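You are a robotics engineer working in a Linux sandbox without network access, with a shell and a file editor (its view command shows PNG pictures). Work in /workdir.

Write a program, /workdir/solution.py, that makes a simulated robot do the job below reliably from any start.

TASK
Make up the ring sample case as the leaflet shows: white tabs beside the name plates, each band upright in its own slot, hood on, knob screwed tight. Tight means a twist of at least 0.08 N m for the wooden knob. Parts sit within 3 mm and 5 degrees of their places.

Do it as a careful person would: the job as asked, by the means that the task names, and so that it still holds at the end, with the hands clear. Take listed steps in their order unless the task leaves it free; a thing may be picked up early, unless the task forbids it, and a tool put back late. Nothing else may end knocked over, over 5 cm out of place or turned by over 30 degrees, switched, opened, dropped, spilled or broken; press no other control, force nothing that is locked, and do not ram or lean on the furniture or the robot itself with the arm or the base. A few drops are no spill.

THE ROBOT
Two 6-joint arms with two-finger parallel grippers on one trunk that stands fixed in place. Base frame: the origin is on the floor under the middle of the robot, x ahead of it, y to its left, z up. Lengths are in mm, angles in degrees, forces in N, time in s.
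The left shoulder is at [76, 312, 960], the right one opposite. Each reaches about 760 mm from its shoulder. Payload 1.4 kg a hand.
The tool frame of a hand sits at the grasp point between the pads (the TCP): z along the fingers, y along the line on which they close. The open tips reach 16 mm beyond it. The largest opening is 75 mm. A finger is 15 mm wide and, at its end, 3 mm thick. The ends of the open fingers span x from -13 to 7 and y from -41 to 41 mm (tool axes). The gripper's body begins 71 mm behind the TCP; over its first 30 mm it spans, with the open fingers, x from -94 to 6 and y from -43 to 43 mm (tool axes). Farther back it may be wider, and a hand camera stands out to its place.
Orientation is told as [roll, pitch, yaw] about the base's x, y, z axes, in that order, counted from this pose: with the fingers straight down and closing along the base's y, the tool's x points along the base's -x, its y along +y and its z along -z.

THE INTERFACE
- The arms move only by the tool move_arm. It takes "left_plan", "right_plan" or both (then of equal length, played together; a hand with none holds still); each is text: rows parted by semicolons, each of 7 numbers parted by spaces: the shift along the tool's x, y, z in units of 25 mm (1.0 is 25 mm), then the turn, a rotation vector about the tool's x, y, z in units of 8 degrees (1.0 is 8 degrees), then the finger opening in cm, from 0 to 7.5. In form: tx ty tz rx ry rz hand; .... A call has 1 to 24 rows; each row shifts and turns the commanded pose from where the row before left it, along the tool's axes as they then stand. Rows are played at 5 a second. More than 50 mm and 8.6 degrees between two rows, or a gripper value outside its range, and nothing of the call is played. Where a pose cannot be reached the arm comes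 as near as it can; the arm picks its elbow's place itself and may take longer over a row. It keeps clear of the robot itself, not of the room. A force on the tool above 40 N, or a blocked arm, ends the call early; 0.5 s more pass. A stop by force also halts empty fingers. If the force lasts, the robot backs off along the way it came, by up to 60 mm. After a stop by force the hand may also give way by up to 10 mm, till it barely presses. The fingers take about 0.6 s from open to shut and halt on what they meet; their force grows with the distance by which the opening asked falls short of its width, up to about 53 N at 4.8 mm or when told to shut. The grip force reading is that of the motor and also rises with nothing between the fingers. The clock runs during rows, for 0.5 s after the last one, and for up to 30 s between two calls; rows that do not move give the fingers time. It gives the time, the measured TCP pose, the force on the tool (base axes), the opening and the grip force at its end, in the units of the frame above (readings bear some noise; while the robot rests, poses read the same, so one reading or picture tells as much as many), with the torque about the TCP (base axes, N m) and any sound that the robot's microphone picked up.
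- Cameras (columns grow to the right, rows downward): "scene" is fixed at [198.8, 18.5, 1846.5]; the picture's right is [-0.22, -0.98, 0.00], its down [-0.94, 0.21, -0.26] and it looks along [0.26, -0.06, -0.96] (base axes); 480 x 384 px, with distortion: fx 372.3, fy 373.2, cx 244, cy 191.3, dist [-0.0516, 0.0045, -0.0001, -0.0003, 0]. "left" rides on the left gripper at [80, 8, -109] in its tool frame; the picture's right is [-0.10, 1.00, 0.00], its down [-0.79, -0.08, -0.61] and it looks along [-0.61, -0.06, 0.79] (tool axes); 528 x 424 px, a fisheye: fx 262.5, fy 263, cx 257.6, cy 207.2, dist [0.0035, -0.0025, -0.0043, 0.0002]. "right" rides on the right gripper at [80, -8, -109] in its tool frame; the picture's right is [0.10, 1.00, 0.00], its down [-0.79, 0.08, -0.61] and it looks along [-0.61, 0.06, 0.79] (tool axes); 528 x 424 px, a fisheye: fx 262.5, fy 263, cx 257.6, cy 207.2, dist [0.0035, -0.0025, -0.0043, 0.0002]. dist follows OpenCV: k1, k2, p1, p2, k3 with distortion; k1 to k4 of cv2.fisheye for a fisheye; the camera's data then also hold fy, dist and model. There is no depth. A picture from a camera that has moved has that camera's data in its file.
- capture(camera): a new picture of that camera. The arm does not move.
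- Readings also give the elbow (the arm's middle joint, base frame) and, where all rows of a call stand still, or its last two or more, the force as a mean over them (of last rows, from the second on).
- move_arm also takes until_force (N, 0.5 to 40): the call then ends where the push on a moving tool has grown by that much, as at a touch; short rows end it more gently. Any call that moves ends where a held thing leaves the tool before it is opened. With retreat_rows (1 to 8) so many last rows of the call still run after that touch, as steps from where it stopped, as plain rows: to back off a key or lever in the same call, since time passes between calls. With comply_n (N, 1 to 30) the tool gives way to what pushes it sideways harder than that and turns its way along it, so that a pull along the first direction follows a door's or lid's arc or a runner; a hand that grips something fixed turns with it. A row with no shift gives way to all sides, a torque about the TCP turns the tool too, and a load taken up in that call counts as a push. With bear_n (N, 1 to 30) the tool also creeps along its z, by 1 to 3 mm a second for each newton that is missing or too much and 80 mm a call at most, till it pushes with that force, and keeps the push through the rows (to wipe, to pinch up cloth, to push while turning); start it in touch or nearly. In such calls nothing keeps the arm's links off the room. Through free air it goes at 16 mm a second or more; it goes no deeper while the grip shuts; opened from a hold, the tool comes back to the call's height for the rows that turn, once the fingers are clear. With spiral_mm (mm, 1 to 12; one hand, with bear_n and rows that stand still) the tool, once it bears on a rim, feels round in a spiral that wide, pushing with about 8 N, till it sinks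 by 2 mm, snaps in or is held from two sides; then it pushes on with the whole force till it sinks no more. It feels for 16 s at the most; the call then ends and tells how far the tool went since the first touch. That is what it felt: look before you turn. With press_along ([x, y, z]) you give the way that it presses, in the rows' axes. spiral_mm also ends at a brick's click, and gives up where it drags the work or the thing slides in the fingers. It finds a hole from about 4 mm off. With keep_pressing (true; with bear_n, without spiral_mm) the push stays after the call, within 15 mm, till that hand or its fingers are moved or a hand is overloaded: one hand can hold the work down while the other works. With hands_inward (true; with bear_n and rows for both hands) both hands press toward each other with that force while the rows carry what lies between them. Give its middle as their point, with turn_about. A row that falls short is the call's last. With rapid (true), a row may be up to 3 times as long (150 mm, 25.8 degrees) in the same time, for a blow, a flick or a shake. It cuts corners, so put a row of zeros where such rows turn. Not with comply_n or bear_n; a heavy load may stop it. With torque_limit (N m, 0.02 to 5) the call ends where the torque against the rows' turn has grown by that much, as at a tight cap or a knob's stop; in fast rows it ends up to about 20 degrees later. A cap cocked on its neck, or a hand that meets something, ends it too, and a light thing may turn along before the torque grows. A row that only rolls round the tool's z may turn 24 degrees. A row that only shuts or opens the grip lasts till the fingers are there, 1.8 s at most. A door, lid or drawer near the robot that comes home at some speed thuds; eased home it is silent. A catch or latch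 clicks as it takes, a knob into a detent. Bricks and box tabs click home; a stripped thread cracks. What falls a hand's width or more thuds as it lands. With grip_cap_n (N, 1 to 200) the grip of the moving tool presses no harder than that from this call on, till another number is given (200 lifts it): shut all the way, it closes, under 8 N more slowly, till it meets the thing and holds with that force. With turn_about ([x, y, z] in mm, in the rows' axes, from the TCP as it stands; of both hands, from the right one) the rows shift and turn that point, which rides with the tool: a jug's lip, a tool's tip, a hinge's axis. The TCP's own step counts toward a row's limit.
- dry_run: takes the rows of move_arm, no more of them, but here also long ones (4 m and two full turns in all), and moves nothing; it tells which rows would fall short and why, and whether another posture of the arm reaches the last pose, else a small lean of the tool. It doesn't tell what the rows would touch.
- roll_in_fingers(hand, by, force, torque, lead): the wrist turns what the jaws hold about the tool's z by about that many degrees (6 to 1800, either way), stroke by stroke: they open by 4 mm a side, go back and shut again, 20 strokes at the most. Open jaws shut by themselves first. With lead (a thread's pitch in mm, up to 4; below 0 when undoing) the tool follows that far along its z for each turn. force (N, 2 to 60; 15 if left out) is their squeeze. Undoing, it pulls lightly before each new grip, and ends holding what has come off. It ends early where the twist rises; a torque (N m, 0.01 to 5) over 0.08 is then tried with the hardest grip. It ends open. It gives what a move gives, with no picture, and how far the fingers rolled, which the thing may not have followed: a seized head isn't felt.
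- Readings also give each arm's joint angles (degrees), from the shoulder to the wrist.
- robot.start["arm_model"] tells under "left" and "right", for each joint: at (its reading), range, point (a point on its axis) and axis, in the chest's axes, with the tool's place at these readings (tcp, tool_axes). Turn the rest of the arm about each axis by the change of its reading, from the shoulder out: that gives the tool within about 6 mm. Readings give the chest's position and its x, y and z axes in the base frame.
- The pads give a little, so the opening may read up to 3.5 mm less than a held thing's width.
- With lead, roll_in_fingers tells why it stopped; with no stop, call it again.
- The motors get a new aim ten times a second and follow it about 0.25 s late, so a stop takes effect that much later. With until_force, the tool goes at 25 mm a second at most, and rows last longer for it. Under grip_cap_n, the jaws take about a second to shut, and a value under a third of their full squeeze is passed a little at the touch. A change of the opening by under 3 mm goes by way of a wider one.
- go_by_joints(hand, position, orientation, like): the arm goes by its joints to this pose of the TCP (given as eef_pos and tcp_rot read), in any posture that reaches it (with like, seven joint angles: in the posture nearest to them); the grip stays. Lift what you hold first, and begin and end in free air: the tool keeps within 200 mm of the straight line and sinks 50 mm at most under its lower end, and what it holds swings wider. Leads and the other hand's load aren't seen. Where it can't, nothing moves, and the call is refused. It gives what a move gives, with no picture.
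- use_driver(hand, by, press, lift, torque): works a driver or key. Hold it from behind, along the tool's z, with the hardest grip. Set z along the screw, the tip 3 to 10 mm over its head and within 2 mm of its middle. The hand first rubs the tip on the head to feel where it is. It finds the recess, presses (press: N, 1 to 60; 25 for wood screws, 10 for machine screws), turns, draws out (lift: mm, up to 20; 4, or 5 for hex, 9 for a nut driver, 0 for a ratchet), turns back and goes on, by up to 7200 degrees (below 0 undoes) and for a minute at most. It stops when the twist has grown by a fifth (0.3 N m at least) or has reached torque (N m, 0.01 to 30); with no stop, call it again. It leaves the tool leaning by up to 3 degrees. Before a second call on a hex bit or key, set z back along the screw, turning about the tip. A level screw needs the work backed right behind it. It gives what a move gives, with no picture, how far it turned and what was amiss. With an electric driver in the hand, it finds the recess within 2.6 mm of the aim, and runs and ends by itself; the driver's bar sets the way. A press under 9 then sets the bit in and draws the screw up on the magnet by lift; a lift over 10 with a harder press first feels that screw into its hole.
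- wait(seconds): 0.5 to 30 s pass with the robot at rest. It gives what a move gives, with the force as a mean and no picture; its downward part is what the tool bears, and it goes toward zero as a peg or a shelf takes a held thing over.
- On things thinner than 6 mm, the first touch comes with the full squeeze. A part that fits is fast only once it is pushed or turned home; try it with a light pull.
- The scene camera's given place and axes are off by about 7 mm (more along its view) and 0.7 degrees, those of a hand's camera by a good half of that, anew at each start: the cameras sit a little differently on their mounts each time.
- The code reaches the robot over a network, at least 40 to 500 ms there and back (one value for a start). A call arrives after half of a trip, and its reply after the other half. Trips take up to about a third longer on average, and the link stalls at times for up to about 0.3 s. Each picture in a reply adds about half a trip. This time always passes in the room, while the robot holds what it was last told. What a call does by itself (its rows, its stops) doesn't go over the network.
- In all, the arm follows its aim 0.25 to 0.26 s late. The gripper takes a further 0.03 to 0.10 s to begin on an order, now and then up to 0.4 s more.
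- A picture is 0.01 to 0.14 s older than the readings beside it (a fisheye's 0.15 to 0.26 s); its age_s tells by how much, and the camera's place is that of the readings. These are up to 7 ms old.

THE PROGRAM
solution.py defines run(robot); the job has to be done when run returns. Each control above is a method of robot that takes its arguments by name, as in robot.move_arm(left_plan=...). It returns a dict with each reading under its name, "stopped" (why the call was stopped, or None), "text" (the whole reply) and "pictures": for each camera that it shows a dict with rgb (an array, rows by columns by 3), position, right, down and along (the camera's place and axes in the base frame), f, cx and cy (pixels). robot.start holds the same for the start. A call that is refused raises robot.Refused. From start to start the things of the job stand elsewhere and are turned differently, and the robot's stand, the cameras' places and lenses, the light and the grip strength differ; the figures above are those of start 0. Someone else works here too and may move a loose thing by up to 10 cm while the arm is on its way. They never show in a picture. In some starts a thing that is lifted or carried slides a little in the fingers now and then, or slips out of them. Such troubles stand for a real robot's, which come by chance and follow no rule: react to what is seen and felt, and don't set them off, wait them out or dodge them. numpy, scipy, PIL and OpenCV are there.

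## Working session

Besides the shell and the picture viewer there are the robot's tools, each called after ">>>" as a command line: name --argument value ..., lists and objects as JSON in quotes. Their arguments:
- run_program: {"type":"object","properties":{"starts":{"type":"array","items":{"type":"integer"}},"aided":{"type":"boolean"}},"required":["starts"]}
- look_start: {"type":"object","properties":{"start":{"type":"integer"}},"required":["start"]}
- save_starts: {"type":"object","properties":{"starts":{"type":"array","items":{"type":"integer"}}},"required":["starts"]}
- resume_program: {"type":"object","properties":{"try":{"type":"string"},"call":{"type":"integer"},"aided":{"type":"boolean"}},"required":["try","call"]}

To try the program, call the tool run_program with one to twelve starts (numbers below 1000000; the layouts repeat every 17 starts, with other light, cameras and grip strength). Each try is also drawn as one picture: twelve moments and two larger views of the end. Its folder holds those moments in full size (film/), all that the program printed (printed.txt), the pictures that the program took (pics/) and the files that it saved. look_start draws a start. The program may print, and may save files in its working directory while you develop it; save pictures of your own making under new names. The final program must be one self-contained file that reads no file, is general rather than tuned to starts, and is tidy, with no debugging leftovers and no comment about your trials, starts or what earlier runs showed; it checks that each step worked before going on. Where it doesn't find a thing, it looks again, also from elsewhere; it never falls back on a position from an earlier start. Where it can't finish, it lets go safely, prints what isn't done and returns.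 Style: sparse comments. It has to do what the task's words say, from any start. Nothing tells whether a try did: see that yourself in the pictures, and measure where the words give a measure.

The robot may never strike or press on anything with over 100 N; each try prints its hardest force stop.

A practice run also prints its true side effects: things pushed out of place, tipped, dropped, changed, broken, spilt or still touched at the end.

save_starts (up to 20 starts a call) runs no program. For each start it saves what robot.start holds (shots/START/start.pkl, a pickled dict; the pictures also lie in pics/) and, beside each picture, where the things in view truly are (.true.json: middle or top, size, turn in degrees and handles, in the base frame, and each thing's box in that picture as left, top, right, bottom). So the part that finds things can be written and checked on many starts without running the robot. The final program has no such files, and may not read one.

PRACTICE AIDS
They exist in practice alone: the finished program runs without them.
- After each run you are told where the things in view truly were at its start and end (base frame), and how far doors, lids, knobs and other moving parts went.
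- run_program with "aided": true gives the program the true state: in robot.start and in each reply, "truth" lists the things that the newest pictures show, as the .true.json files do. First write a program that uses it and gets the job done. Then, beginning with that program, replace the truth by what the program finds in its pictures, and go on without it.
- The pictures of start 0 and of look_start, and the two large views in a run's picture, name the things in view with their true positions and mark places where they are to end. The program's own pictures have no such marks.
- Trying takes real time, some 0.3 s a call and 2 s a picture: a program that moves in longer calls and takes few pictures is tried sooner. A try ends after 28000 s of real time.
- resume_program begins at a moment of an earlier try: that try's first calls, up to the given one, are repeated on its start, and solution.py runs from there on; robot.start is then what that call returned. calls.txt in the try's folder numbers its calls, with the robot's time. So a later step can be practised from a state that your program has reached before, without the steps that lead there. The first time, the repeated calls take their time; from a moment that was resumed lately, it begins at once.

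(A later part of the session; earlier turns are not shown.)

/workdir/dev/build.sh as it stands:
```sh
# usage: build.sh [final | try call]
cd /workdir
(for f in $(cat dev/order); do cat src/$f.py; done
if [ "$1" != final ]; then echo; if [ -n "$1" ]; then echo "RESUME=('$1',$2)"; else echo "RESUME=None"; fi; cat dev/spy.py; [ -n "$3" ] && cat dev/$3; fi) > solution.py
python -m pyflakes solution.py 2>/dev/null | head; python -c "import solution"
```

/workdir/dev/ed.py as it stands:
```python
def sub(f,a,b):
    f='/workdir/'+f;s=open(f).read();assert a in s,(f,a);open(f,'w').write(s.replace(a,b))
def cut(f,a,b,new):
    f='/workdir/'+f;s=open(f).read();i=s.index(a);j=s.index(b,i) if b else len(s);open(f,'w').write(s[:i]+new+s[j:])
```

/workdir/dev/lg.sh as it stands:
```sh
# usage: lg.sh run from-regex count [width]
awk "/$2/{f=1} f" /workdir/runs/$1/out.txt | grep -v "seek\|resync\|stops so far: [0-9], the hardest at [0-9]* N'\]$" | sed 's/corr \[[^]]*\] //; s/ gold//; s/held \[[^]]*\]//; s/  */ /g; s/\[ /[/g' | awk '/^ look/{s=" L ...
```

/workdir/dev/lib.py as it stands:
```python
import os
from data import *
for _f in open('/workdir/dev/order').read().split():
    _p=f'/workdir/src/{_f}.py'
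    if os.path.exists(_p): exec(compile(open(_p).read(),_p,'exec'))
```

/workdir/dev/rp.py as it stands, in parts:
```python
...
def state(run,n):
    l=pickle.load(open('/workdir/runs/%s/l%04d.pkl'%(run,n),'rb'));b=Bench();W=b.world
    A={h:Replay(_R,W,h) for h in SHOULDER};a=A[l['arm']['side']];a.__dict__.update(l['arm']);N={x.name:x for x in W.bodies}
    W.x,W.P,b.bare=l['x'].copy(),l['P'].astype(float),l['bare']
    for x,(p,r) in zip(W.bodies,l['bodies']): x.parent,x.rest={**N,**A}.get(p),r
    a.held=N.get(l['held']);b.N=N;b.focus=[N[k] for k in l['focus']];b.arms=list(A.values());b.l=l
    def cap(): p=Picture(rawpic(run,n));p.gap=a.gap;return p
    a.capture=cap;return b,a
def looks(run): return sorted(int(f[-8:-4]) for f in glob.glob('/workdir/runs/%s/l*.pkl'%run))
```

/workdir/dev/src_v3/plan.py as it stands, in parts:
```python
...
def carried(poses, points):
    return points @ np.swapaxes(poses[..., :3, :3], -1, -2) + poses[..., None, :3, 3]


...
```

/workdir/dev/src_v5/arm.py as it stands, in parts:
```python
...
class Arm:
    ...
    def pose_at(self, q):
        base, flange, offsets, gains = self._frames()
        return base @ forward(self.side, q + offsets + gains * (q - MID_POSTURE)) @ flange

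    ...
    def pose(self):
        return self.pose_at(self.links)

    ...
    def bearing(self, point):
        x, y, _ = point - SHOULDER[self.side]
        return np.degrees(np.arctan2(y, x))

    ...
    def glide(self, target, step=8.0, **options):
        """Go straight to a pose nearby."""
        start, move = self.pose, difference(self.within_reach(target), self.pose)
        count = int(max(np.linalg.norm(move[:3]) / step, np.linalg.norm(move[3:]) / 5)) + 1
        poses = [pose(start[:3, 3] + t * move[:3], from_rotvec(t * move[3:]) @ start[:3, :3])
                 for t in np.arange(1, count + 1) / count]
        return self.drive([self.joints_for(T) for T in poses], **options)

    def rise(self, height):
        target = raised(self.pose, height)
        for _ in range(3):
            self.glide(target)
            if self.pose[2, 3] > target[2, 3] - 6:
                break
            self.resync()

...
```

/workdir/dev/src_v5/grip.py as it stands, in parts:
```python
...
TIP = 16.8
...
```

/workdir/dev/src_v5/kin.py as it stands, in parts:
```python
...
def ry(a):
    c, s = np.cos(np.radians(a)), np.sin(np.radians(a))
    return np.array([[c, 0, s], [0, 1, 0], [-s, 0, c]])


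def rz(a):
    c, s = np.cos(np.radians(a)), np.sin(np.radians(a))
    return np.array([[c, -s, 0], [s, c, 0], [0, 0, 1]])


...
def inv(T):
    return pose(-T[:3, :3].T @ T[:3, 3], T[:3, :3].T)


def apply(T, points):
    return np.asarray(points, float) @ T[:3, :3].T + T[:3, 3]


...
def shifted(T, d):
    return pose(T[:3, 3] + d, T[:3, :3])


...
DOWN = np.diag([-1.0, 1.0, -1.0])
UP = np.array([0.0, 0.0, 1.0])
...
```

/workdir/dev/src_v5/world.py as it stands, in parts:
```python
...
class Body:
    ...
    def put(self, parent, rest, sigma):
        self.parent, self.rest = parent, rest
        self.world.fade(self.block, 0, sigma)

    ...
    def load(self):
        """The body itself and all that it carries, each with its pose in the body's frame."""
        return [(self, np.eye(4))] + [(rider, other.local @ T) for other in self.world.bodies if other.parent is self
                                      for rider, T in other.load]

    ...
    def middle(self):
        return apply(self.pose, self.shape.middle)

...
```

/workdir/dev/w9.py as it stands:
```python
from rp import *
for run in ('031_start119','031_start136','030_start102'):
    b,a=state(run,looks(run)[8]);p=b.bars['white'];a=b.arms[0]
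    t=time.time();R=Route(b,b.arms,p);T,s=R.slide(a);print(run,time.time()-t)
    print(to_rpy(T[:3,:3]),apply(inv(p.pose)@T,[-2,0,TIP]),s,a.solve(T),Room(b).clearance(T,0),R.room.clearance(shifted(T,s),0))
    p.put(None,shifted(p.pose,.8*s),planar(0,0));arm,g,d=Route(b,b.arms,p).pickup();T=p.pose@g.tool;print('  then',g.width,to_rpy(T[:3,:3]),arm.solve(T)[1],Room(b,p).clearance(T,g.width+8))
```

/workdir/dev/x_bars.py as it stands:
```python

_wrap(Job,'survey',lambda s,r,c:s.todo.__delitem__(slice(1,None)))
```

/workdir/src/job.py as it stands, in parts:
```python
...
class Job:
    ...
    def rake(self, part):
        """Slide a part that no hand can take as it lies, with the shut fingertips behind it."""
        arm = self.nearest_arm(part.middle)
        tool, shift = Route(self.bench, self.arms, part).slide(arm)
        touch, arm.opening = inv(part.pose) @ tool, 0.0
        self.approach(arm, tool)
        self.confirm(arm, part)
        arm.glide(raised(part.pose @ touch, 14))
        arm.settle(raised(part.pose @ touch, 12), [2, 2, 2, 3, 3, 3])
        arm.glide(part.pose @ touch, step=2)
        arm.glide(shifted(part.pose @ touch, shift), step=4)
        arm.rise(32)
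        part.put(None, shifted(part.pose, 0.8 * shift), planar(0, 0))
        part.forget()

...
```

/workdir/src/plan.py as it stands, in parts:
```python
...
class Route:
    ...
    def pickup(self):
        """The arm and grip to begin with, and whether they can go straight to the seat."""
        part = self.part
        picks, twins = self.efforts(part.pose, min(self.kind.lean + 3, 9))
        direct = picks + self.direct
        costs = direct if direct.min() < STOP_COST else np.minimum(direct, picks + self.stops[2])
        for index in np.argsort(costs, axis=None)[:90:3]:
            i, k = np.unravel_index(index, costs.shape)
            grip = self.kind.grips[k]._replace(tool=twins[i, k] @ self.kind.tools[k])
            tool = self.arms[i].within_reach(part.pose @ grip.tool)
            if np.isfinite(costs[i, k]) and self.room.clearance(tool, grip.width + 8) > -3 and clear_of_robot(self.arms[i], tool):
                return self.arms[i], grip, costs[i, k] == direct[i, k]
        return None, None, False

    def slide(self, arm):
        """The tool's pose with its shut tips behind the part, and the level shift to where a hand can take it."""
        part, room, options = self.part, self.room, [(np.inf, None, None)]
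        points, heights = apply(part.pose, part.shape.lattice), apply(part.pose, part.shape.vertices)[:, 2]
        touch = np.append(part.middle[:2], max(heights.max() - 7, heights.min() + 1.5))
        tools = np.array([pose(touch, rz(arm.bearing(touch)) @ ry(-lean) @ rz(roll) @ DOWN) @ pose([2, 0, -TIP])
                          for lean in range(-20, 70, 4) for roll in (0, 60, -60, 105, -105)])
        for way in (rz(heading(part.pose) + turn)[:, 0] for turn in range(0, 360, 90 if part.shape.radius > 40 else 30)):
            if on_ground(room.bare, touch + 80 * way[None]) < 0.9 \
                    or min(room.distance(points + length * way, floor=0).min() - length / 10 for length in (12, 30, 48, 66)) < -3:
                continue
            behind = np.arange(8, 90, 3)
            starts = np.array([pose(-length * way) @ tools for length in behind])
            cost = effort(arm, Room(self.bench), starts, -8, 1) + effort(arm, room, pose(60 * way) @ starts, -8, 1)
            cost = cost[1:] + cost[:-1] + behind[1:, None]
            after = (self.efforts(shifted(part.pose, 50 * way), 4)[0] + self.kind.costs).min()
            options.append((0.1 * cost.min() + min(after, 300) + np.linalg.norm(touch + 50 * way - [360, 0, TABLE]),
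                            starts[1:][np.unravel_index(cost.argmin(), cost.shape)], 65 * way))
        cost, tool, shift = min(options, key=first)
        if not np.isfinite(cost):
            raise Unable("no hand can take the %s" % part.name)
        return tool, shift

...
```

>>> run_program --starts '[119,136,102,85]' --aided true

```text
start 119: the program ran to its end; ended at 628 s after 295 calls; force stops 0; side effects: none; picture: runs/032_start119/film.png
truly, at the start (base frame, mm): wooden case base middle [467.0, 6.0, 750.0], turned -86.0 degrees; blue velvet bar middle [401.0, 269.0, 750.0], turned -102.0 degrees; rose gold name plate middle [579.0, -316.0, 760.0], turned -91.0 degrees; medium rose gold band middle [601.0, 366.0, 756.0], turned -100.0 degrees; wide rose gold band middle [539.0, 259.0, 756.0], turned -100.0 degrees; red velvet bar middle [342.0, 375.0, 750.0], turned -89.0 degrees; yellow gold name plate middle [581.0, -220.0, 760.0], turned -91.0 degrees; medium yellow gold band middle [549.0, 316.0, 756.0], turned -100.0 degrees; wide yellow gold band middle [518.0, 380.0, 756.0], turned -100.0 degrees; green velvet bar middle [750.0, 342.0, 750.0], turned 106.0 degrees; white gold name plate middle [580.0, -268.0, 760.0], turned -91.0 degrees; medium white gold band middle [498.0, 266.0, 756.0], turned -100.0 degrees; wide white gold band middle [591.0, 309.0, 756.0], turned -100.0 degrees; clear hood middle [430.0, -240.0, 768.0], turned -104.0 degrees; wooden knob middle [560.0, -156.0, 752.0], turned -70.0 degrees; slotted strip middle [580.0, -268.0, 747.0], turned -91.0 degrees
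truly, at the end (base frame, mm): wooden case base middle [467.0, 6.0, 750.0], turned -86.0 degrees; blue velvet bar middle [401.0, 269.0, 750.0], turned -102.0 degrees; rose gold name plate middle [579.0, -316.0, 760.0], turned -91.0 degrees; wide rose gold band middle [539.0, 259.0, 756.0], turned -100.0 degrees; red velvet bar middle [342.0, 375.0, 750.0], turned -89.0 degrees; yellow gold name plate middle [581.0, -220.0, 760.0], turned -91.0 degrees; wide yellow gold band middle [518.0, 381.0, 756.0], turned -100.0 degrees; green velvet bar middle [515.0, -10.0, 762.0], turned -86.0 degrees; white gold name plate middle [580.0, -268.0, 760.0], turned -91.0 degrees; wide white gold band middle [591.0, 309.0, 756.0], turned -100.0 degrees; clear hood middle [430.0, -240.0, 768.0], turned -104.0 degrees; wooden knob middle [560.0, -156.0, 752.0], turned -70.0 degrees; pink box middle [408.0, -510.0, 752.0], turned -96.0 degrees; teal box middle [498.0, -490.0, 752.0], turned -87.0 degrees; mailer left inner wall middle [437.0, -637.0, 741.0], turned to 0.0 degrees (shut 90.0, open 0.0); mailer left front ear middle [364.0, -699.0, 741.0], turned to -0.0 degrees (shut 90.0, open 0.0)
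truly, parts that move: mailer left inner wall turns from 90 (shut) to 0 (open) degrees: 0 at the start, 0 to 0 on the way, 0 at the end; mailer left front ear turns from 90 (shut) to 0 (open) degrees: -0 at the start, -0 to -0 on the way, -0 at the end

start 136: the program ran to its end; ended at 767 s after 321 calls; force stops 0; side effects: none; picture: runs/032_start136/film.png
truly, at the start (base frame, mm): wooden case base middle [467.0, 6.0, 750.0], turned -86.0 degrees; blue velvet bar middle [401.0, 269.0, 750.0], turned -102.0 degrees; rose gold name plate middle [579.0, -316.0, 760.0], turned -91.0 degrees; medium rose gold band middle [601.0, 366.0, 756.0], turned -100.0 degrees; wide rose gold band middle [539.0, 259.0, 756.0], turned -100.0 degrees; red velvet bar middle [342.0, 375.0, 750.0], turned -89.0 degrees; yellow gold name plate middle [581.0, -220.0, 760.0], turned -91.0 degrees; medium yellow gold band middle [550.0, 316.0, 756.0], turned -100.0 degrees; wide yellow gold band middle [518.0, 380.0, 756.0], turned -100.0 degrees; green velvet bar middle [750.0, 341.0, 750.0], turned 106.0 degrees; white gold name plate middle [580.0, -268.0, 760.0], turned -91.0 degrees; medium white gold band middle [498.0, 266.0, 756.0], turned -100.0 degrees; wide white gold band middle [591.0, 309.0, 756.0], turned -100.0 degrees; clear hood middle [430.0, -240.0, 768.0], turned -104.0 degrees; wooden knob middle [560.0, -156.0, 752.0], turned -70.0 degrees; slotted strip middle [580.0, -268.0, 747.0], turned -91.0 degrees
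truly, at the end (base frame, mm): wooden case base middle [467.0, 6.0, 750.0], turned -86.0 degrees; blue velvet bar middle [401.0, 269.0, 750.0], turned -102.0 degrees; rose gold name plate middle [579.0, -316.0, 760.0], turned -91.0 degrees; wide rose gold band middle [539.0, 259.0, 756.0], turned -100.0 degrees; red velvet bar middle [342.0, 375.0, 750.0], turned -89.0 degrees; yellow gold name plate middle [581.0, -220.0, 760.0], turned -91.0 degrees; wide yellow gold band middle [518.0, 380.0, 756.0], turned -100.0 degrees; green velvet bar middle [514.0, -10.0, 762.0], turned -86.0 degrees; white gold name plate middle [580.0, -268.0, 760.0], turned -91.0 degrees; wide white gold band middle [591.0, 309.0, 756.0], turned -100.0 degrees; clear hood middle [430.0, -240.0, 768.0], turned -104.0 degrees; wooden knob middle [560.0, -156.0, 752.0], turned -70.0 degrees; pink box middle [408.0, -510.0, 752.0], turned -96.0 degrees; teal box middle [498.0, -490.0, 752.0], turned -87.0 degrees; mailer left inner wall middle [437.0, -637.0, 741.0], turned to 0.0 degrees (shut 90.0, open 0.0); mailer left front ear middle [364.0, -699.0, 741.0], turned to -0.0 degrees (shut 90.0, open 0.0)
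truly, parts that move: mailer left inner wall turns from 90 (shut) to 0 (open) degrees: 0 at the start, 0 to 0 on the way, 0 at the end; mailer left front ear turns from 90 (shut) to 0 (open) degrees: -0 at the start, -0 to -0 on the way, -0 at the end

start 102: the program ran to its end; ended at 609 s after 256 calls; force stops 0; side effects: none; picture: runs/032_start102/film.png
truly, at the start (base frame, mm): wooden case base middle [467.0, 6.0, 750.0], turned -86.0 degrees; blue velvet bar middle [401.0, 269.0, 750.0], turned -102.0 degrees; rose gold name plate middle [579.0, -316.0, 760.0], turned -91.0 degrees; wide rose gold band middle [539.0, 259.0, 756.0], turned -100.0 degrees; red velvet bar middle [342.0, 375.0, 750.0], turned -89.0 degrees; yellow gold name plate middle [581.0, -220.0, 760.0], turned -91.0 degrees; medium yellow gold band middle [550.0, 316.0, 756.0], turned -100.0 degrees; wide yellow gold band middle [518.0, 380.0, 756.0], turned -100.0 degrees; green velvet bar middle [750.0, 341.0, 750.0], turned 106.0 degrees; white gold name plate middle [580.0, -268.0, 760.0], turned -91.0 degrees; medium white gold band middle [498.0, 266.0, 756.0], turned -100.0 degrees; wide white gold band middle [591.0, 309.0, 756.0], turned -100.0 degrees; clear hood middle [430.0, -240.0, 768.0], turned -104.0 degrees; wooden knob middle [560.0, -156.0, 752.0], turned -70.0 degrees; pink box middle [408.0, -510.0, 752.0], turned -96.0 degrees; teal box middle [498.0, -490.0, 752.0], turned -87.0 degrees
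truly, at the end (base frame, mm): wooden case base middle [467.0, 6.0, 750.0], turned -86.0 degrees; blue velvet bar middle [401.0, 269.0, 750.0], turned -102.0 degrees; rose gold name plate middle [579.0, -316.0, 760.0], turned -91.0 degrees; wide rose gold band middle [539.0, 259.0, 756.0], turned -100.0 degrees; red velvet bar middle [342.0, 375.0, 750.0], turned -89.0 degrees; yellow gold name plate middle [581.0, -220.0, 760.0], turned -91.0 degrees; green velvet bar middle [515.0, -9.0, 762.0], turned -86.0 degrees; white gold name plate middle [580.0, -268.0, 760.0], turned -91.0 degrees; wide white gold band middle [591.0, 309.0, 756.0], turned -100.0 degrees; clear hood middle [430.0, -240.0, 768.0], turned -104.0 degrees; wooden knob middle [560.0, -156.0, 752.0], turned -70.0 degrees; pink box middle [408.0, -510.0, 752.0], turned -96.0 degrees; teal box middle [498.0, -490.0, 752.0], turned -87.0 degrees; mailer left inner wall middle [437.0, -637.0, 741.0], turned to 0.0 degrees (shut 90.0, open 0.0); mailer left front ear middle [364.0, -699.0, 741.0], turned to -0.0 degrees (shut 90.0, open 0.0); mailer left outer wall middle [437.0, -692.0, 741.0], turned to -0.0 degrees (shut 90.0, open 0.0)
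truly, parts that move: mailer left inner wall turns from 90 (shut) to 0 (open) degrees: 0 at the start, 0 to 0 on the way, 0 at the end; mailer left front ear turns from 90 (shut) to 0 (open) degrees: -0 at the start, -0 to -0 on the way, -0 at the end; mailer left outer wall turns from 90 (shut) to 0 (open) degrees: -0 at the start, -0 to -0 on the way, -0 at the end

start 85: the program ran to its end; ended at 430 s after 200 calls; force stops 0; side effects: none; picture: runs/032_start85/film.png
truly, at the start (base frame, mm): wooden case base middle [467.0, 6.0, 750.0], turned -86.0 degrees; blue velvet bar middle [401.0, 269.0, 750.0], turned -102.0 degrees; rose gold name plate middle [579.0, -316.0, 760.0], turned -91.0 degrees; narrow rose gold band middle [508.0, 323.0, 756.0], turned -100.0 degrees; medium rose gold band middle [601.0, 366.0, 756.0], turned -100.0 degrees; wide rose gold band middle [539.0, 259.0, 756.0], turned -100.0 degrees; red velvet bar middle [342.0, 375.0, 750.0], turned -89.0 degrees; yellow gold name plate middle [581.0, -220.0, 760.0], turned -91.0 degrees; medium yellow gold band middle [550.0, 316.0, 756.0], turned -100.0 degrees; wide yellow gold band middle [518.0, 380.0, 756.0], turned -100.0 degrees; green velvet bar middle [750.0, 341.0, 750.0], turned 106.0 degrees; white gold name plate middle [580.0, -268.0, 760.0], turned -91.0 degrees; narrow white gold band middle [560.0, 373.0, 756.0], turned -100.0 degrees; medium white gold band middle [498.0, 266.0, 756.0], turned -100.0 degrees; wide white gold band middle [591.0, 309.0, 756.0], turned -100.0 degrees; clear hood middle [430.0, -240.0, 768.0], turned -104.0 degrees
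truly, at the end (base frame, mm): wooden case base middle [467.0, 6.0, 750.0], turned -86.0 degrees; blue velvet bar middle [401.0, 269.0, 750.0], turned -102.0 degrees; rose gold name plate middle [579.0, -316.0, 760.0], turned -91.0 degrees; narrow rose gold band middle [508.0, 323.0, 756.0], turned -100.0 degrees; medium rose gold band middle [601.0, 366.0, 756.0], turned -100.0 degrees; wide rose gold band middle [539.0, 259.0, 756.0], turned -100.0 degrees; red velvet bar middle [342.0, 375.0, 750.0], turned -89.0 degrees; yellow gold name plate middle [581.0, -220.0, 760.0], turned -91.0 degrees; medium yellow gold band middle [550.0, 316.0, 756.0], turned -100.0 degrees; wide yellow gold band middle [518.0, 380.0, 756.0], turned -100.0 degrees; green velvet bar middle [515.0, -9.0, 762.0], turned -86.0 degrees; white gold name plate middle [580.0, -268.0, 760.0], turned -91.0 degrees; narrow white gold band middle [560.0, 373.0, 756.0], turned -100.0 degrees; medium white gold band middle [498.0, 266.0, 756.0], turned -100.0 degrees; wide white gold band middle [591.0, 309.0, 756.0], turned -100.0 degrees; clear hood middle [430.0, -240.0, 768.0], turned -104.0 degrees
```

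```bash
cd /workdir; for s in 119 136 102 85; do echo == $s; grep -E "slide|plan|Trying|pose 3|stop |END|=====" runs/032_start$s/out.txt | cut -c1-150; done
```

```text
== 119
===== green bar call 43 t 68 cpu 19
  slide [ 51.   11.8 -97.5] [-16.  63.   0.]
   pose 3 [770.5 324.6 750. ] up [0. 0. 1.] clarity 0.92 
  slide [ 55.1  12.4 -96.5] [-18.4  62.3   0. ]
   pose 3 [769.8 328.8 750. ] up [0. 0. 1.] clarity 0.93 
  slide [ 55.1  12.4 -96.2] [-16.1  63.    0. ]
   pose 3 [768.1 338.3 750. ] up [0. 0. 1.] clarity 0.93 
  slide [ 51.   11.8 -96.3] [-17.1  62.7   0. ]
   pose 3 [766.7 358.3 750. ] up [0. 0. 1.] clarity 0.95 
  slide [ 51.   11.8 -94.6] [-18.   62.5   0. ]
   pose 3 [759.7 389.1 750. ] up [0. 0. 1.] clarity 0.93 
  plan left w 15.5 DETOUR at [759.7 389.1 750. ] rpy [ -0.  -50.   17.8] lean 2.2 room 6.5 cpu 5
  stop [448. 144. 740.] up [0. 0. 1.] rpy [  0.  -53.6 -93. ]
  plan left w 30 direct at [454.5 143.1 750.6] rpy [  0.  -35.   -1.1] lean -45.2 room 10.2 cpu 0
Trying again: the green bar slipped out of the fingers
   pose 3 [478.1 105.6 763. ] up [0.2 0.  1. ] clarity 0.84 
  plan left w 30 direct at [478.1 105.6 763. ] rpy [  2.6 -37.2 -17.1] lean -40.9 room 2.4 cpu 0
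Trying again: the green bar was not where it had been
  plan left w 30 direct at [478.2 110.2 762. ] rpy [ -1.4 -36.7 -13.9] lean -41.5 room 5.8 cpu 0
Trying again: the green bar was hard to see
  plan left w 30 direct at [478.2 110.7 761.6] rpy [ -2.2 -36.3 -13.4] lean -41.3 room 6.1 cpu 0
Trying again: the green bar was hard to see
  plan left w 30 direct at [478.3 110.8 761.5] rpy [ -2.7 -36.1 -13.1] lean -41.2 room 6.1 cpu 0
END 295 cpu 137
== 136
===== green bar call 43 t 68 cpu 18
  slide [ 51.   11.8 -97.7] [-15.8  63.1   0. ]
   pose 3 [771.  322.9 750. ] up [0. 0. 1.] clarity 0.92 
  slide [ 55.1  12.4 -96.7] [-16.2  62.9   0. ]
   pose 3 [770.3 325.2 750. ] up [0. 0. 1.] clarity 0.95 
  slide [ 55.1  12.4 -96.5] [-16.8  62.8   0. ]
   pose 3 [769.5 328.1 750. ] up [0. 0. 1.] clarity 0.95 
  slide [ 55.1  12.4 -96.3] [-16.5  62.9   0. ]
   pose 3 [768.5 339.  750. ] up [0. 0. 1.] clarity 0.95 
  slide [ 51.   11.8 -96.2] [-16.7  62.8   0. ]
   pose 3 [766.5 354.2 750. ] up [0. 0. 1.] clarity 0.95 
  slide [ 51.   11.8 -95. ] [-17.7  62.5   0. ]
   pose 3 [764.8 359.7 750. ] up [0. 0. 1.] clarity 0.95 
  slide [ 51.   11.8 -94.5] [-17.8  62.5   0. ]
   pose 3 [764.6 368.8 750. ] up [0. 0. 1.] clarity 0.97 
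  slide [ 51.   11.8 -93.8] [-17.8  62.5   0. ]
   pose 3 [763.4 374.8 750. ] up [0. 0. 1.] clarity 0.96 
  plan left w 15.5 DETOUR at [763.4 374.8 750. ] rpy [  0.  -50.   15.9] lean 2.6 room 1.7 cpu 4
  stop [456. 176. 740.] up [0. 0. 1.] rpy [  0.  -53.8 -71. ]
  plan left w 30 direct at [454.2 178.8 751.3] rpy [ -0.  -35.2  21.4] lean -41.4 room 10.9 cpu 0
Trying again: the green bar slipped out of the fingers
   pose 3 [451.4 170.3 750. ] up [0. 0. 1.] clarity 0.71 
  plan left w 30 direct at [451.4 170.3 750. ] rpy [  0.  -35.   14.3] lean -43.3 room 9.7 cpu 0
Trying again: the green bar slipped out of the fingers
   pose 3 [445.9 175.4 750. ] up [0. 0. 1.] clarity 0.71 
  plan left w 30 direct at [445.9 175.4 750. ] rpy [  0.  -35.   19.1] lean -42.3 room 7.4 cpu 0
END 321 cpu 191
== 102
===== green bar call 43 t 69 cpu 19
  slide [ 55.1  12.4 -96.7] [-15.1  63.2   0. ]
   pose 3 [769.5 326.9 750. ] up [0. 0. 1.] clarity 0.95 
  slide [ 55.1  12.4 -96.4] [-16.3  62.9   0. ]
   pose 3 [768.9 334.8 750. ] up [0. 0. 1.] clarity 0.95 
  slide [ 55.1  12.4 -95.7] [-16.8  62.8   0. ]
   pose 3 [766.2 352.5 750. ] up [0. 0. 1.] clarity 0.94 
  slide [ 51.   11.8 -95.1] [-17.8  62.5   0. ]
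   pose 3 [766.3 357.7 750. ] up [0. 0. 1.] clarity 0.94 
  slide [ 51.   11.8 -94.7] [-18.3  62.4   0. ]
   pose 3 [765.  365.7 749.9] up [0. 0. 1.] clarity 0.94 
  slide [ 51.   11.8 -94. ] [-18.   62.4   0. ]
   pose 3 [763.8 375.5 750. ] up [0. 0. 1.] clarity 0.95 
  slide [ 51.   11.8 -93.2] [-17.9  62.5   0. ]
   pose 3 [762.3 386.5 750. ] up [0. 0. 1.] clarity 0.96 
  plan left w 15.5 DETOUR at [762.3 386.5 750. ] rpy [ -0.  -50.   16.6] lean 3.0 room 4.5 cpu 3
  stop [472. 344. 740.] up [0. 0. 1.] rpy [  0.  -54.2   1. ]
  plan left w 30 direct at [464.9 339.6 750.8] rpy [ -0.1 -34.8  90.4] lean -20.4 room 6.5 cpu 0
END 256 cpu 146
== 85
===== green bar call 43 t 68 cpu 19
  slide [ 55.1  12.4 -96.8] [-14.9  63.3   0. ]
   pose 3 [770.1 325.7 750. ] up [0. 0. 1.] clarity 0.94 
  slide [ 55.1  12.4 -96.5] [-16.6  62.8   0. ]
   pose 3 [768.6 338.5 750. ] up [0. 0. 1.] clarity 0.93 
  slide [ 55.1  12.4 -95.4] [-17.8  62.5   0. ]
   pose 3 [764.3 363.2 750. ] up [0. 0. 1.] clarity 0.95 
  slide [ 51.   11.8 -94.2] [-18.3  62.4   0. ]
   pose 3 [762.  371.8 749.9] up [0. 0. 1.] clarity 0.93 
  plan left w 15.5 DETOUR at [762.  371.8 749.9] rpy [ -0.  -50.   16.9] lean 2.4 room 1.0 cpu 5
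  stop [480. 160. 740.] up [0. 0. 1.] rpy [  0.  -54.1 -69. ]
  plan left w 30 direct at [480.9 162.8 751.6] rpy [ -0.1 -35.2  23.4] lean -36.6 room 11.2 cpu 0
END 200 cpu 101
```

```bash
cd /workdir/dev; K=gbar sh lg.sh 032_start85 slide 14; cat > w10.py <<'E'
from rp import *
run=sys.argv[1];M=pickle.load(open('/workdir/runs/%s/moves.pkl'%run,'rb'));L=looks(run)
for m in M:
    if not int(sys.argv[2])<m['n']<int(sys.argv[3]): continue
    n=min(l for l in L if l>m['n']);n0=max(l for l in L if l<m['n'])
    b0,a0=state(run,n0);b,a=state(run,n);p=b0.bars['white']
    if not p.known: continue
    T=a.pose_at(m['l']);s='%d %s tip %s'%(m['n'],m['kind'],apply(inv(p.pose)@T,[-2,0,TIP]))
    if m['kind']=='drive': s+=' want %s'%apply(inv(p.pose)@a.pose_at(m['x'][-1]),[-2,0,TIP])
    print(s,m['F'],m['q'])
E
python w10.py 032_start85 44 80
```

```text
 slide [55.1 12.4 -96.8] [-14.9 63.3 0. ]
 L49l gbar:0.75 settle True 4 [-5.8 -3. -16. 1.2 2.1 -1. ] -> [0.7 -2.2 1.1 -0.3 -0.6 -0.7]
 -- recover green bar call 57 t 104 cpu 25
 L60l pose 1 [771.8 324.8 750. ] up [0. 0. 1.] clarity 0.87 
 L63l L67l pose 2 [769.9 325.4 750. ] up [0. 0. 1.] clarity 0.91 
 L70l pose 3 [770.1 325.7 750. ] up [0. 0. 1.] clarity 0.94 
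 slide [55.1 12.4 -96.5] [-16.6 62.8 0. ]
 L73l gbar:0.75 -- recover green bar call 78 t 163 cpu 42
 L81l pose 1 [769.6 339.3 750. ] up [0. 0. 1.] clarity 0.87 
 L84l L88l pose 2 [768.2 338.2 750. ] up [0. 0. 1.] clarity 0.91 
 L91l pose 3 [768.6 338.5 750. ] up [0. 0. 1.] clarity 0.93 
 slide [55.1 12.4 -95.4] [-17.8 62.5 0. ]
 L94l gbar:0.74 -- recover green bar call 99 t 220 cpu 57
 L102l pose 1 [765. 363.9 750. ] up [0. 0. 1.] clarity 0.89 
50 drive tip [-77.8  -7.9  41.4] want [-79.4  -1.2  26.8] [-9.9, 1.4, 3.0] [ -9.2  86.   34.7   4.8  13.  -94.8]
51 drive tip [-80.   -4.4  36.3] want [-79.4  -1.   24.8] [-1.9, 0.7, 0.8] [ -9.   85.3  36.2   5.1  11.7 -95.6]
52 nudge tip [-83.5  -1.1  23.1] [-7.2, 1.2, 1.4] [ -9.1  86.9  34.8   5.9  11.4 -95.8]
53 drive tip [-76.   -4.3  26. ] want [-79.3  -1.6  24.3] [-3.8, 0.8, 1.6] [ -9.1  87.4  33.5   6.4  12.8 -96.1]
54 nudge tip [-76.8  -1.   23.7] [-3.7, 1.0, 1.0] [ -9.4  87.1  34.1   7.   13.5 -95.6]
55 drive tip [-80.   -6.   27.3] want [-79.3  -1.2  12.9] [-4.1, 1.1, 1.9] [ -9.3  88.   34.    3.4  13.1 -95.6]
56 drive tip [-16.8  -3.9  20.3] want [-14.3  -1.2  12.9] [5.1, -0.3, -1.2] [ -3.2  79.1  54.1  -7.6   7.8 -99.7]
57 drive tip [-17.8  -5.3  57.6] want [-16.8  -3.9  52.3] [3.1, 0.0, -1.6] [ -3.3  73.8  56.1  -4.5   7.8 -99.7]
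58 drive tip [ 74.4 120.6 139.9] want [ 74.1 124.  149. ] [7.5, 1.0, 1.1] [ 7.5 62.9 30.8 63.2  1.9  2. ]
74 drive tip [-77.7   0.1  23.7] want [-80.4   1.   25.3] [-3.2, 1.0, 0.6] [ -8.8  85.3  39.4   1.5  11.6 -96.9]
75 nudge tip [-80.9  -0.   23.9] [-3.6, 1.3, 1.3] [ -8.8  85.3  39.3   1.5  10.6 -97.1]
76 drive tip [-78.4   0.8  11.5] want [-80.4   1.   11.4] [-7.3, 2.3, 3.0] [ -8.8  87.6  37.1   2.2  11.5 -97. ]
77 drive tip [-18.4  -2.6  20.3] want [-15.4   1.   11.4] [4.1, -0.5, -1.8] [  -2.6   78.4   56.4  -10.1    6.2 -100.6]
78 drive tip [-19.   -3.5  55.4] want [-18.4  -2.6  52.3] [2.2, 0.6, -1.5] [  -2.7   73.2   58.3   -6.9    6.2 -100.6]
79 drive tip [ 74.8 120.1 140.4] want [ 75.5 121.9 148.8] [2.7, -0.1, -0.9] [ 7.8 62.9 30.4 63.5  1.5  1.8]
```

```bash
cd /workdir/dev; python - <<'E'
from ed import *
cut('src/plan.py',"        touch = np.append(part.middle[:2], max(","        for way in",'''        touch = np.append(part.middle[:2], heights.min() + 1.5)
        tools = np.array([pose(touch + height * UP, rz(arm.bearing(touch)) @ ry(-lean) @ rz(roll) @ DOWN) @ pose([2, 0, -TIP])
                          for lean in range(-20, 70, 4) for roll in (0, 50, -50, 90, -90) for height in (0, 0.6 * np.ptp(heights))])
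''')
sub('src/plan.py',"cost[1:] + cost[:-1] + behind[1:, None]","cost[1:] + cost[:-1] + behind[1:, None] + 12 * (carried(tools, TIP * UP[None])[:, 0, 2] - touch[2])")
cut('src/job.py',"        arm.glide(part.pose @ touch, step=2)","        part.put(None, shifted(part.pose, 0.8",'''        for share in (0, 0, 0.2, 0.4, 0.7, 1):
            arm.glide(shifted(part.pose @ touch, share * shift), step=4, push=0.5)
        arm.rise(32)
''')
sub('src/plan.py',"grip.width + 8) > -3 and","grip.width + 8) > -1.7 and")
E
OMP_NUM_THREADS=1 python w9.py
```

```text
031_start119 2.636643409729004
[ 60.   -0.  -88.2] [ -0.  -35.   13.5] [-63.1 -15.7   0. ] (array([ -0.6,  89. ,  33.8,   0.2,   5.1, -86.6]), np.float64(-0.19862236491699098)) -0.3320508075688622 10.513056308160563
  then 15.5 [ -0. -40.  14.] -1.118009055316675 13.0
031_start136 2.5931894779205322
[ 60.    0.  -88.3] [  0.  -35.   13.5] [-63.  -15.9   0. ] (array([ -0.6,  88.7,  34. ,  -0.1,   5.2, -86.7]), np.float64(-0.23046641129162346)) -0.3320508075688622 10.364040591165084
  then 15.5 [  0.  -40.   14.2] -1.1205838533777392 12.999999999999545
030_start102 2.338273525238037
[ 60.    0.  -88.5] [ -0.  -35.   13.5] [-63.1 -15.4   0. ] (array([ -0.7,  91.5,  28.8,   3.1,   5.3, -86.3]), np.float64(0.5704011259931008)) -0.3320508075688622 10.683472848162896
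  then 15.5 [ -0.  -40.   13.7] -0.2904096903236822 13.0
```

```bash
cd /workdir/dev; sh build.sh "" "" x_bars.py; sh lg.sh 031_start130 '===== wide rose' 60 190
```

```text
===== wide rose band call 448 t 892 cpu 81
 plan left w 8.0 direct at [569.3 221. 756. ] rpy [-0. 0. 90.7] lean -3.1 room 3.5 cpu 0
 L452l wrband:0.52 L455l wrband:0.58 grip 7.5 44.9 q [-2.3 67.5 47.8 70.1 -1.7 95.8]
 INJECTED DROP of wide rose band
Trying again: the wide rose band slipped out of the fingers
 -- recover wide rose band call 461 t 922 cpu 83
 L464l pose 1 [458.1 107.7 770.3] up [0. -0. -1.] clarity 0.49 
 L467l knob:0.94 L471l knob:0.84 pose 2 [455.7 107.3 770.4] up [0. 0. -1.] clarity 0.53 
 L474l knob:0.85 pose 3 [455.5 107.4 770.4] up [0. 0. -1.] clarity 0.46 
 plan left w 8.0 direct at [455.5 107.4 770.4] rpy [0. 6. -16.1] lean -2.8 room -1.0 cpu 0
 L477l knob:0.86 wrband:0.49 L483l wrband:0.54 settle False 8 [-0.6 1.3 -6.6 0.2 0.4 -0.1] -> [0.2 0.8 -6.3 -0. -0.3 0.1]
Trying again: the hand did not come to rest at the wide rose band
 plan left w 8.0 direct at [456.6 107.2 770.7] rpy [-0.8 -6. -14.6] lean -14.3 room -1.5 cpu 0
 L495l knob:0.90 wrband:0.14 L498l knob:0.78 wrband:0.17 settle False 8 [-1. -0.9 -7.1 0.1 0.3 -0.1] -> [-0.8 -0.2 -7. 0. 0.2 0. ]
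Trying again: the hand did not come to rest at the wide rose band
 plan left w 8.0 direct at [456.5 107.2 770.7] rpy [-0.8 12. -14.9] lean 2.9 room -0.1 cpu 11
Trying again: the left hand did not get where it was sent
 plan left w 8.0 direct at [456.5 107.2 770.7] rpy [-0.8 12. -14.9] lean 2.9 room -0.1 cpu 12
Trying again: the left hand did not get where it was sent
 plan left w 8.0 direct at [456.5 107.2 770.7] rpy [-0.8 12. -14.9] lean 2.9 room -0.1 cpu 11
Trying again: the left hand did not get where it was sent
 plan left w 8.0 direct at [456.5 107.2 770.7] rpy [-0.8 12. -14.9] lean 2.9 room -0.1 cpu 12
Trying again: the left hand did not get where it was sent
 plan left w 8.0 direct at [456.5 107.2 770.7] rpy [-0.8 12. -14.9] lean 2.9 room -0.1 cpu 12
Trying again: the left hand did not get where it was sent
 plan left w 8.0 direct at [456.5 107.2 770.7] rpy [-0.8 12. -14.9] lean 2.9 room -0.1 cpu 12
Trying again: the left hand did not get where it was sent
 plan left w 8.0 direct at [456.5 107.2 770.7] rpy [-0.8 12. -14.9] lean 2.9 room -0.1 cpu 11
Trying again: the left hand did not get where it was sent
 plan left w 8.0 direct at [456.5 107.2 770.7] rpy [-0.8 12. -14.9] lean 2.9 room -0.1 cpu 12
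Trying again: the left hand did not get where it was sent
 plan left w 8.0 direct at [456.5 107.2 770.7] rpy [-0.8 12. -14.9] lean 2.9 room -0.1 cpu 11
Trying again: the left hand did not get where it was sent
 plan left w 8.0 direct at [456.5 107.2 770.7] rpy [-0.8 12. -14.9] lean 2.9 room -0.1 cpu 11
Trying again: the left hand did not get where it was sent
 plan left w 8.0 direct at [456.5 107.2 770.7] rpy [-0.8 12. -14.9] lean 2.9 room -0.1 cpu 9
 L550l knob:0.91 wrband:0.15 L554l knob:0.89 wrband:0.22 settle True 8 [-8.6 4.5 -4.3 1. 2.4 0.1] -> [-1.5 0.5 -1.9 -0.7 0.8 0.4]
 grip 7.3 37.3 q [-22.4 74. 32.7 86. -3.6 10.6]
 L567l wrband:0.70 gap 7.3 rel [-5.6 2.2 23.4 -0.3 1.6 -0.5]
 L572l wrband:0.72 gap 7.3 rel [0.2 0.2 12.1 -0.4 0.7 0.1]
 settle True 8 [-0.5 -0.3 -0.5 0.2 -0.8 -0.1] -> [0.2 0.2 0.2 0.2 -0.8 0. ]
 enc0 [-0.3 -0.4 11.4 -0.5 0.7 -0. ]
 enc1 [3.5 0.7 6.4 -0. -0.6 0.3]
 enc1 [2.2 0.9 1.4 -0. -0.6 0.3]
 L583l wrband:0.68 gap 7.3 rel [1.7 0.2 0.7 -0.2 -0.1 0.4]
 L587l wrband:0.70 rel [1.3 -0.2 0.6 -1.3 0.1 0.2]
===== medium rose band call 587 t 1267 cpu 231
 plan left w 5.5 direct at [607.8 336.8 756. ] rpy [0. 0. -89.6] lean 5.3 room 3.5 cpu 0
 L590l mrband:0.30 settle True 6 [-6.9 0.7 -6.8 0. 1.5 -0.2] -> [-1.3 0.5 0.8 0.6 0.5 0.1]
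 L599l mrband:0.59 settle False 8 [-2.8 0.7 -10.4 0. 0.9 -0.2] -> [3. 0.1 -0.3 -0.3 -1. -0.2]
 grip 5.2 17.2 q [0.4 77. 28.4 73.4 -0.3 -86.8]
 L612l mrband:0.80 gap 5.2 rel [-7.4 4.2 27.1 0.7 0.8 -0.4]
 settle True 8 [-2.2 0.8 -1.7 0.3 0.5 -0.1] -> [0.5 -0.6 1.5 -0.1 -0.3 -0. ]
 L622l mrband:0.72 gap 5.2 rel [-0.3 0.4 11.4 0.4 0.5 0.1]
 enc0 [-0.3 0.4 11.4 0.4 0.5 0.1]
 enc1 [3.5 -1.9 7.8 0. -0.7 -0.2]
 enc1 [1.2 -0.8 0.4 0.1 -0.5 -0.2]
 L625l mrband:0.67 gap 5.2 rel [1.3 0.1 0. 0.2 -1.1 -0.1]
 L629l mrband:0.53 rel [1.1 0.4 0.5 -1.1 0. -2.2]
===== narrow rose band call 629 t 1339 cpu 234
```

>>> run_program --starts '[119,136,102]' --aided true

```text
start 119: the program ran to its end; ended at 381 s after 193 calls; force stops 0; side effects: none; picture: runs/033_start119/film.png
truly, at the start (base frame, mm): wooden case base middle [467.0, 6.0, 750.0], turned -86.0 degrees; blue velvet bar middle [401.0, 269.0, 750.0], turned -102.0 degrees; rose gold name plate middle [579.0, -316.0, 760.0], turned -91.0 degrees; medium rose gold band middle [601.0, 366.0, 756.0], turned -100.0 degrees; wide rose gold band middle [539.0, 259.0, 756.0], turned -100.0 degrees; red velvet bar middle [342.0, 375.0, 750.0], turned -89.0 degrees; yellow gold name plate middle [581.0, -220.0, 760.0], turned -91.0 degrees; medium yellow gold band middle [549.0, 316.0, 756.0], turned -100.0 degrees; wide yellow gold band middle [518.0, 380.0, 756.0], turned -100.0 degrees; green velvet bar middle [750.0, 342.0, 750.0], turned 106.0 degrees; white gold name plate middle [580.0, -268.0, 760.0], turned -91.0 degrees; medium white gold band middle [498.0, 266.0, 756.0], turned -100.0 degrees; wide white gold band middle [591.0, 309.0, 756.0], turned -100.0 degrees; clear hood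 middle [430.0, -240.0, 768.0], turned -104.0 degrees; wooden knob middle [560.0, -156.0, 752.0], turned -70.0 degrees; slotted strip middle [580.0, -268.0, 747.0], turned -91.0 degrees
truly, at the end (base frame, mm): wooden case base middle [467.0, 6.0, 750.0], turned -86.0 degrees; blue velvet bar middle [401.0, 269.0, 750.0], turned -102.0 degrees; rose gold name plate middle [579.0, -316.0, 760.0], turned -91.0 degrees; narrow rose gold band middle [508.0, 323.0, 756.0], turned -100.0 degrees; medium rose gold band middle [601.0, 366.0, 756.0], turned -100.0 degrees; wide rose gold band middle [539.0, 259.0, 756.0], turned -100.0 degrees; red velvet bar middle [342.0, 375.0, 750.0], turned -89.0 degrees; yellow gold name plate middle [581.0, -220.0, 760.0], turned -91.0 degrees; narrow yellow gold band middle [581.0, 252.0, 756.0], turned -100.0 degrees; medium yellow gold band middle [549.0, 316.0, 756.0], turned -100.0 degrees; wide yellow gold band middle [518.0, 380.0, 756.0], turned -100.0 degrees; green velvet bar middle [514.0, -10.0, 762.0], turned -86.0 degrees; white gold name plate middle [580.0, -268.0, 760.0], turned -91.0 degrees; narrow white gold band middle [560.0, 373.0, 756.0], turned -100.0 degrees; medium white gold band middle [498.0, 266.0, 756.0], turned -100.0 degrees; wide white gold band middle [591.0, 309.0, 756.0], turned -100.0 degrees

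start 136: the program ran to its end; ended at 249 s after 131 calls; force stops 0; side effects: none; picture: runs/033_start136/film.png
truly, at the start (base frame, mm): wooden case base middle [467.0, 6.0, 750.0], turned -86.0 degrees; blue velvet bar middle [401.0, 269.0, 750.0], turned -102.0 degrees; rose gold name plate middle [579.0, -316.0, 760.0], turned -91.0 degrees; medium rose gold band middle [601.0, 366.0, 756.0], turned -100.0 degrees; wide rose gold band middle [539.0, 259.0, 756.0], turned -100.0 degrees; red velvet bar middle [342.0, 375.0, 750.0], turned -89.0 degrees; yellow gold name plate middle [581.0, -220.0, 760.0], turned -91.0 degrees; medium yellow gold band middle [550.0, 316.0, 756.0], turned -100.0 degrees; wide yellow gold band middle [518.0, 380.0, 756.0], turned -100.0 degrees; green velvet bar middle [750.0, 341.0, 750.0], turned 106.0 degrees; white gold name plate middle [580.0, -268.0, 760.0], turned -91.0 degrees; medium white gold band middle [498.0, 266.0, 756.0], turned -100.0 degrees; wide white gold band middle [591.0, 309.0, 756.0], turned -100.0 degrees; clear hood middle [430.0, -240.0, 768.0], turned -104.0 degrees; wooden knob middle [560.0, -156.0, 752.0], turned -70.0 degrees; slotted strip middle [580.0, -268.0, 747.0], turned -91.0 degrees
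truly, at the end (base frame, mm): wooden case base middle [467.0, 6.0, 750.0], turned -86.0 degrees; blue velvet bar middle [401.0, 269.0, 750.0], turned -102.0 degrees; rose gold name plate middle [579.0, -316.0, 760.0], turned -91.0 degrees; wide rose gold band middle [539.0, 259.0, 756.0], turned -100.0 degrees; red velvet bar middle [342.0, 375.0, 750.0], turned -89.0 degrees; yellow gold name plate middle [581.0, -220.0, 760.0], turned -91.0 degrees; wide yellow gold band middle [518.0, 380.0, 756.0], turned -100.0 degrees; green velvet bar middle [514.0, -9.0, 762.0], turned -86.0 degrees; white gold name plate middle [580.0, -268.0, 760.0], turned -91.0 degrees; wide white gold band middle [591.0, 309.0, 756.0], turned -100.0 degrees; clear hood middle [430.0, -240.0, 768.0], turned -104.0 degrees; wooden knob middle [560.0, -156.0, 752.0], turned -70.0 degrees; pink box middle [408.0, -510.0, 752.0], turned -96.0 degrees; teal box middle [498.0, -490.0, 752.0], turned -87.0 degrees; mailer left inner wall middle [437.0, -637.0, 741.0], turned to 0.0 degrees (shut 90.0, open 0.0); mailer left front ear middle [364.0, -699.0, 741.0], turned to -0.0 degrees (shut 90.0, open 0.0)
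truly, parts that move: mailer left inner wall turns from 90 (shut) to 0 (open) degrees: 0 at the start, 0 to 0 on the way, 0 at the end; mailer left front ear turns from 90 (shut) to 0 (open) degrees: -0 at the start, -0 to -0 on the way, -0 at the end

start 102: the program ran to its end; ended at 264 s after 142 calls; force stops 0; side effects: none; picture: runs/033_start102/film.png
truly, at the start (base frame, mm): wooden case base middle [467.0, 6.0, 750.0], turned -86.0 degrees; blue velvet bar middle [401.0, 269.0, 750.0], turned -102.0 degrees; rose gold name plate middle [579.0, -316.0, 760.0], turned -91.0 degrees; wide rose gold band middle [539.0, 259.0, 756.0], turned -100.0 degrees; red velvet bar middle [342.0, 375.0, 750.0], turned -89.0 degrees; yellow gold name plate middle [581.0, -220.0, 760.0], turned -91.0 degrees; medium yellow gold band middle [550.0, 316.0, 756.0], turned -100.0 degrees; wide yellow gold band middle [518.0, 380.0, 756.0], turned -100.0 degrees; green velvet bar middle [750.0, 341.0, 750.0], turned 106.0 degrees; white gold name plate middle [580.0, -268.0, 760.0], turned -91.0 degrees; medium white gold band middle [498.0, 266.0, 756.0], turned -100.0 degrees; wide white gold band middle [591.0, 309.0, 756.0], turned -100.0 degrees; clear hood middle [430.0, -240.0, 768.0], turned -104.0 degrees; wooden knob middle [560.0, -156.0, 752.0], turned -70.0 degrees; pink box middle [408.0, -510.0, 752.0], turned -96.0 degrees; teal box middle [498.0, -490.0, 752.0], turned -87.0 degrees
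truly, at the end (base frame, mm): wooden case base middle [467.0, 6.0, 750.0], turned -86.0 degrees; blue velvet bar middle [401.0, 269.0, 750.0], turned -102.0 degrees; rose gold name plate middle [579.0, -316.0, 760.0], turned -91.0 degrees; wide rose gold band middle [539.0, 259.0, 756.0], turned -100.0 degrees; red velvet bar middle [342.0, 375.0, 750.0], turned -89.0 degrees; yellow gold name plate middle [581.0, -220.0, 760.0], turned -91.0 degrees; green velvet bar middle [514.0, -9.0, 762.0], turned -86.0 degrees; white gold name plate middle [580.0, -268.0, 760.0], turned -91.0 degrees; wide white gold band middle [591.0, 309.0, 756.0], turned -100.0 degrees; clear hood middle [430.0, -240.0, 768.0], turned -104.0 degrees; wooden knob middle [560.0, -156.0, 752.0], turned -70.0 degrees; pink box middle [408.0, -510.0, 752.0], turned -96.0 degrees; teal box middle [498.0, -490.0, 752.0], turned -87.0 degrees; mailer left inner wall middle [437.0, -637.0, 741.0], turned to 0.0 degrees (shut 90.0, open 0.0); mailer left front ear middle [364.0, -699.0, 741.0], turned to -0.0 degrees (shut 90.0, open 0.0); mailer left outer wall middle [437.0, -692.0, 741.0], turned to -0.0 degrees (shut 90.0, open 0.0)
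truly, parts that move: mailer left inner wall turns from 90 (shut) to 0 (open) degrees: 0 at the start, 0 to 0 on the way, 0 at the end; mailer left front ear turns from 90 (shut) to 0 (open) degrees: -0 at the start, -0 to -0 on the way, -0 at the end; mailer left outer wall turns from 90 (shut) to 0 (open) degrees: -0 at the start, -0 to -0 on the way, -0 at the end
```

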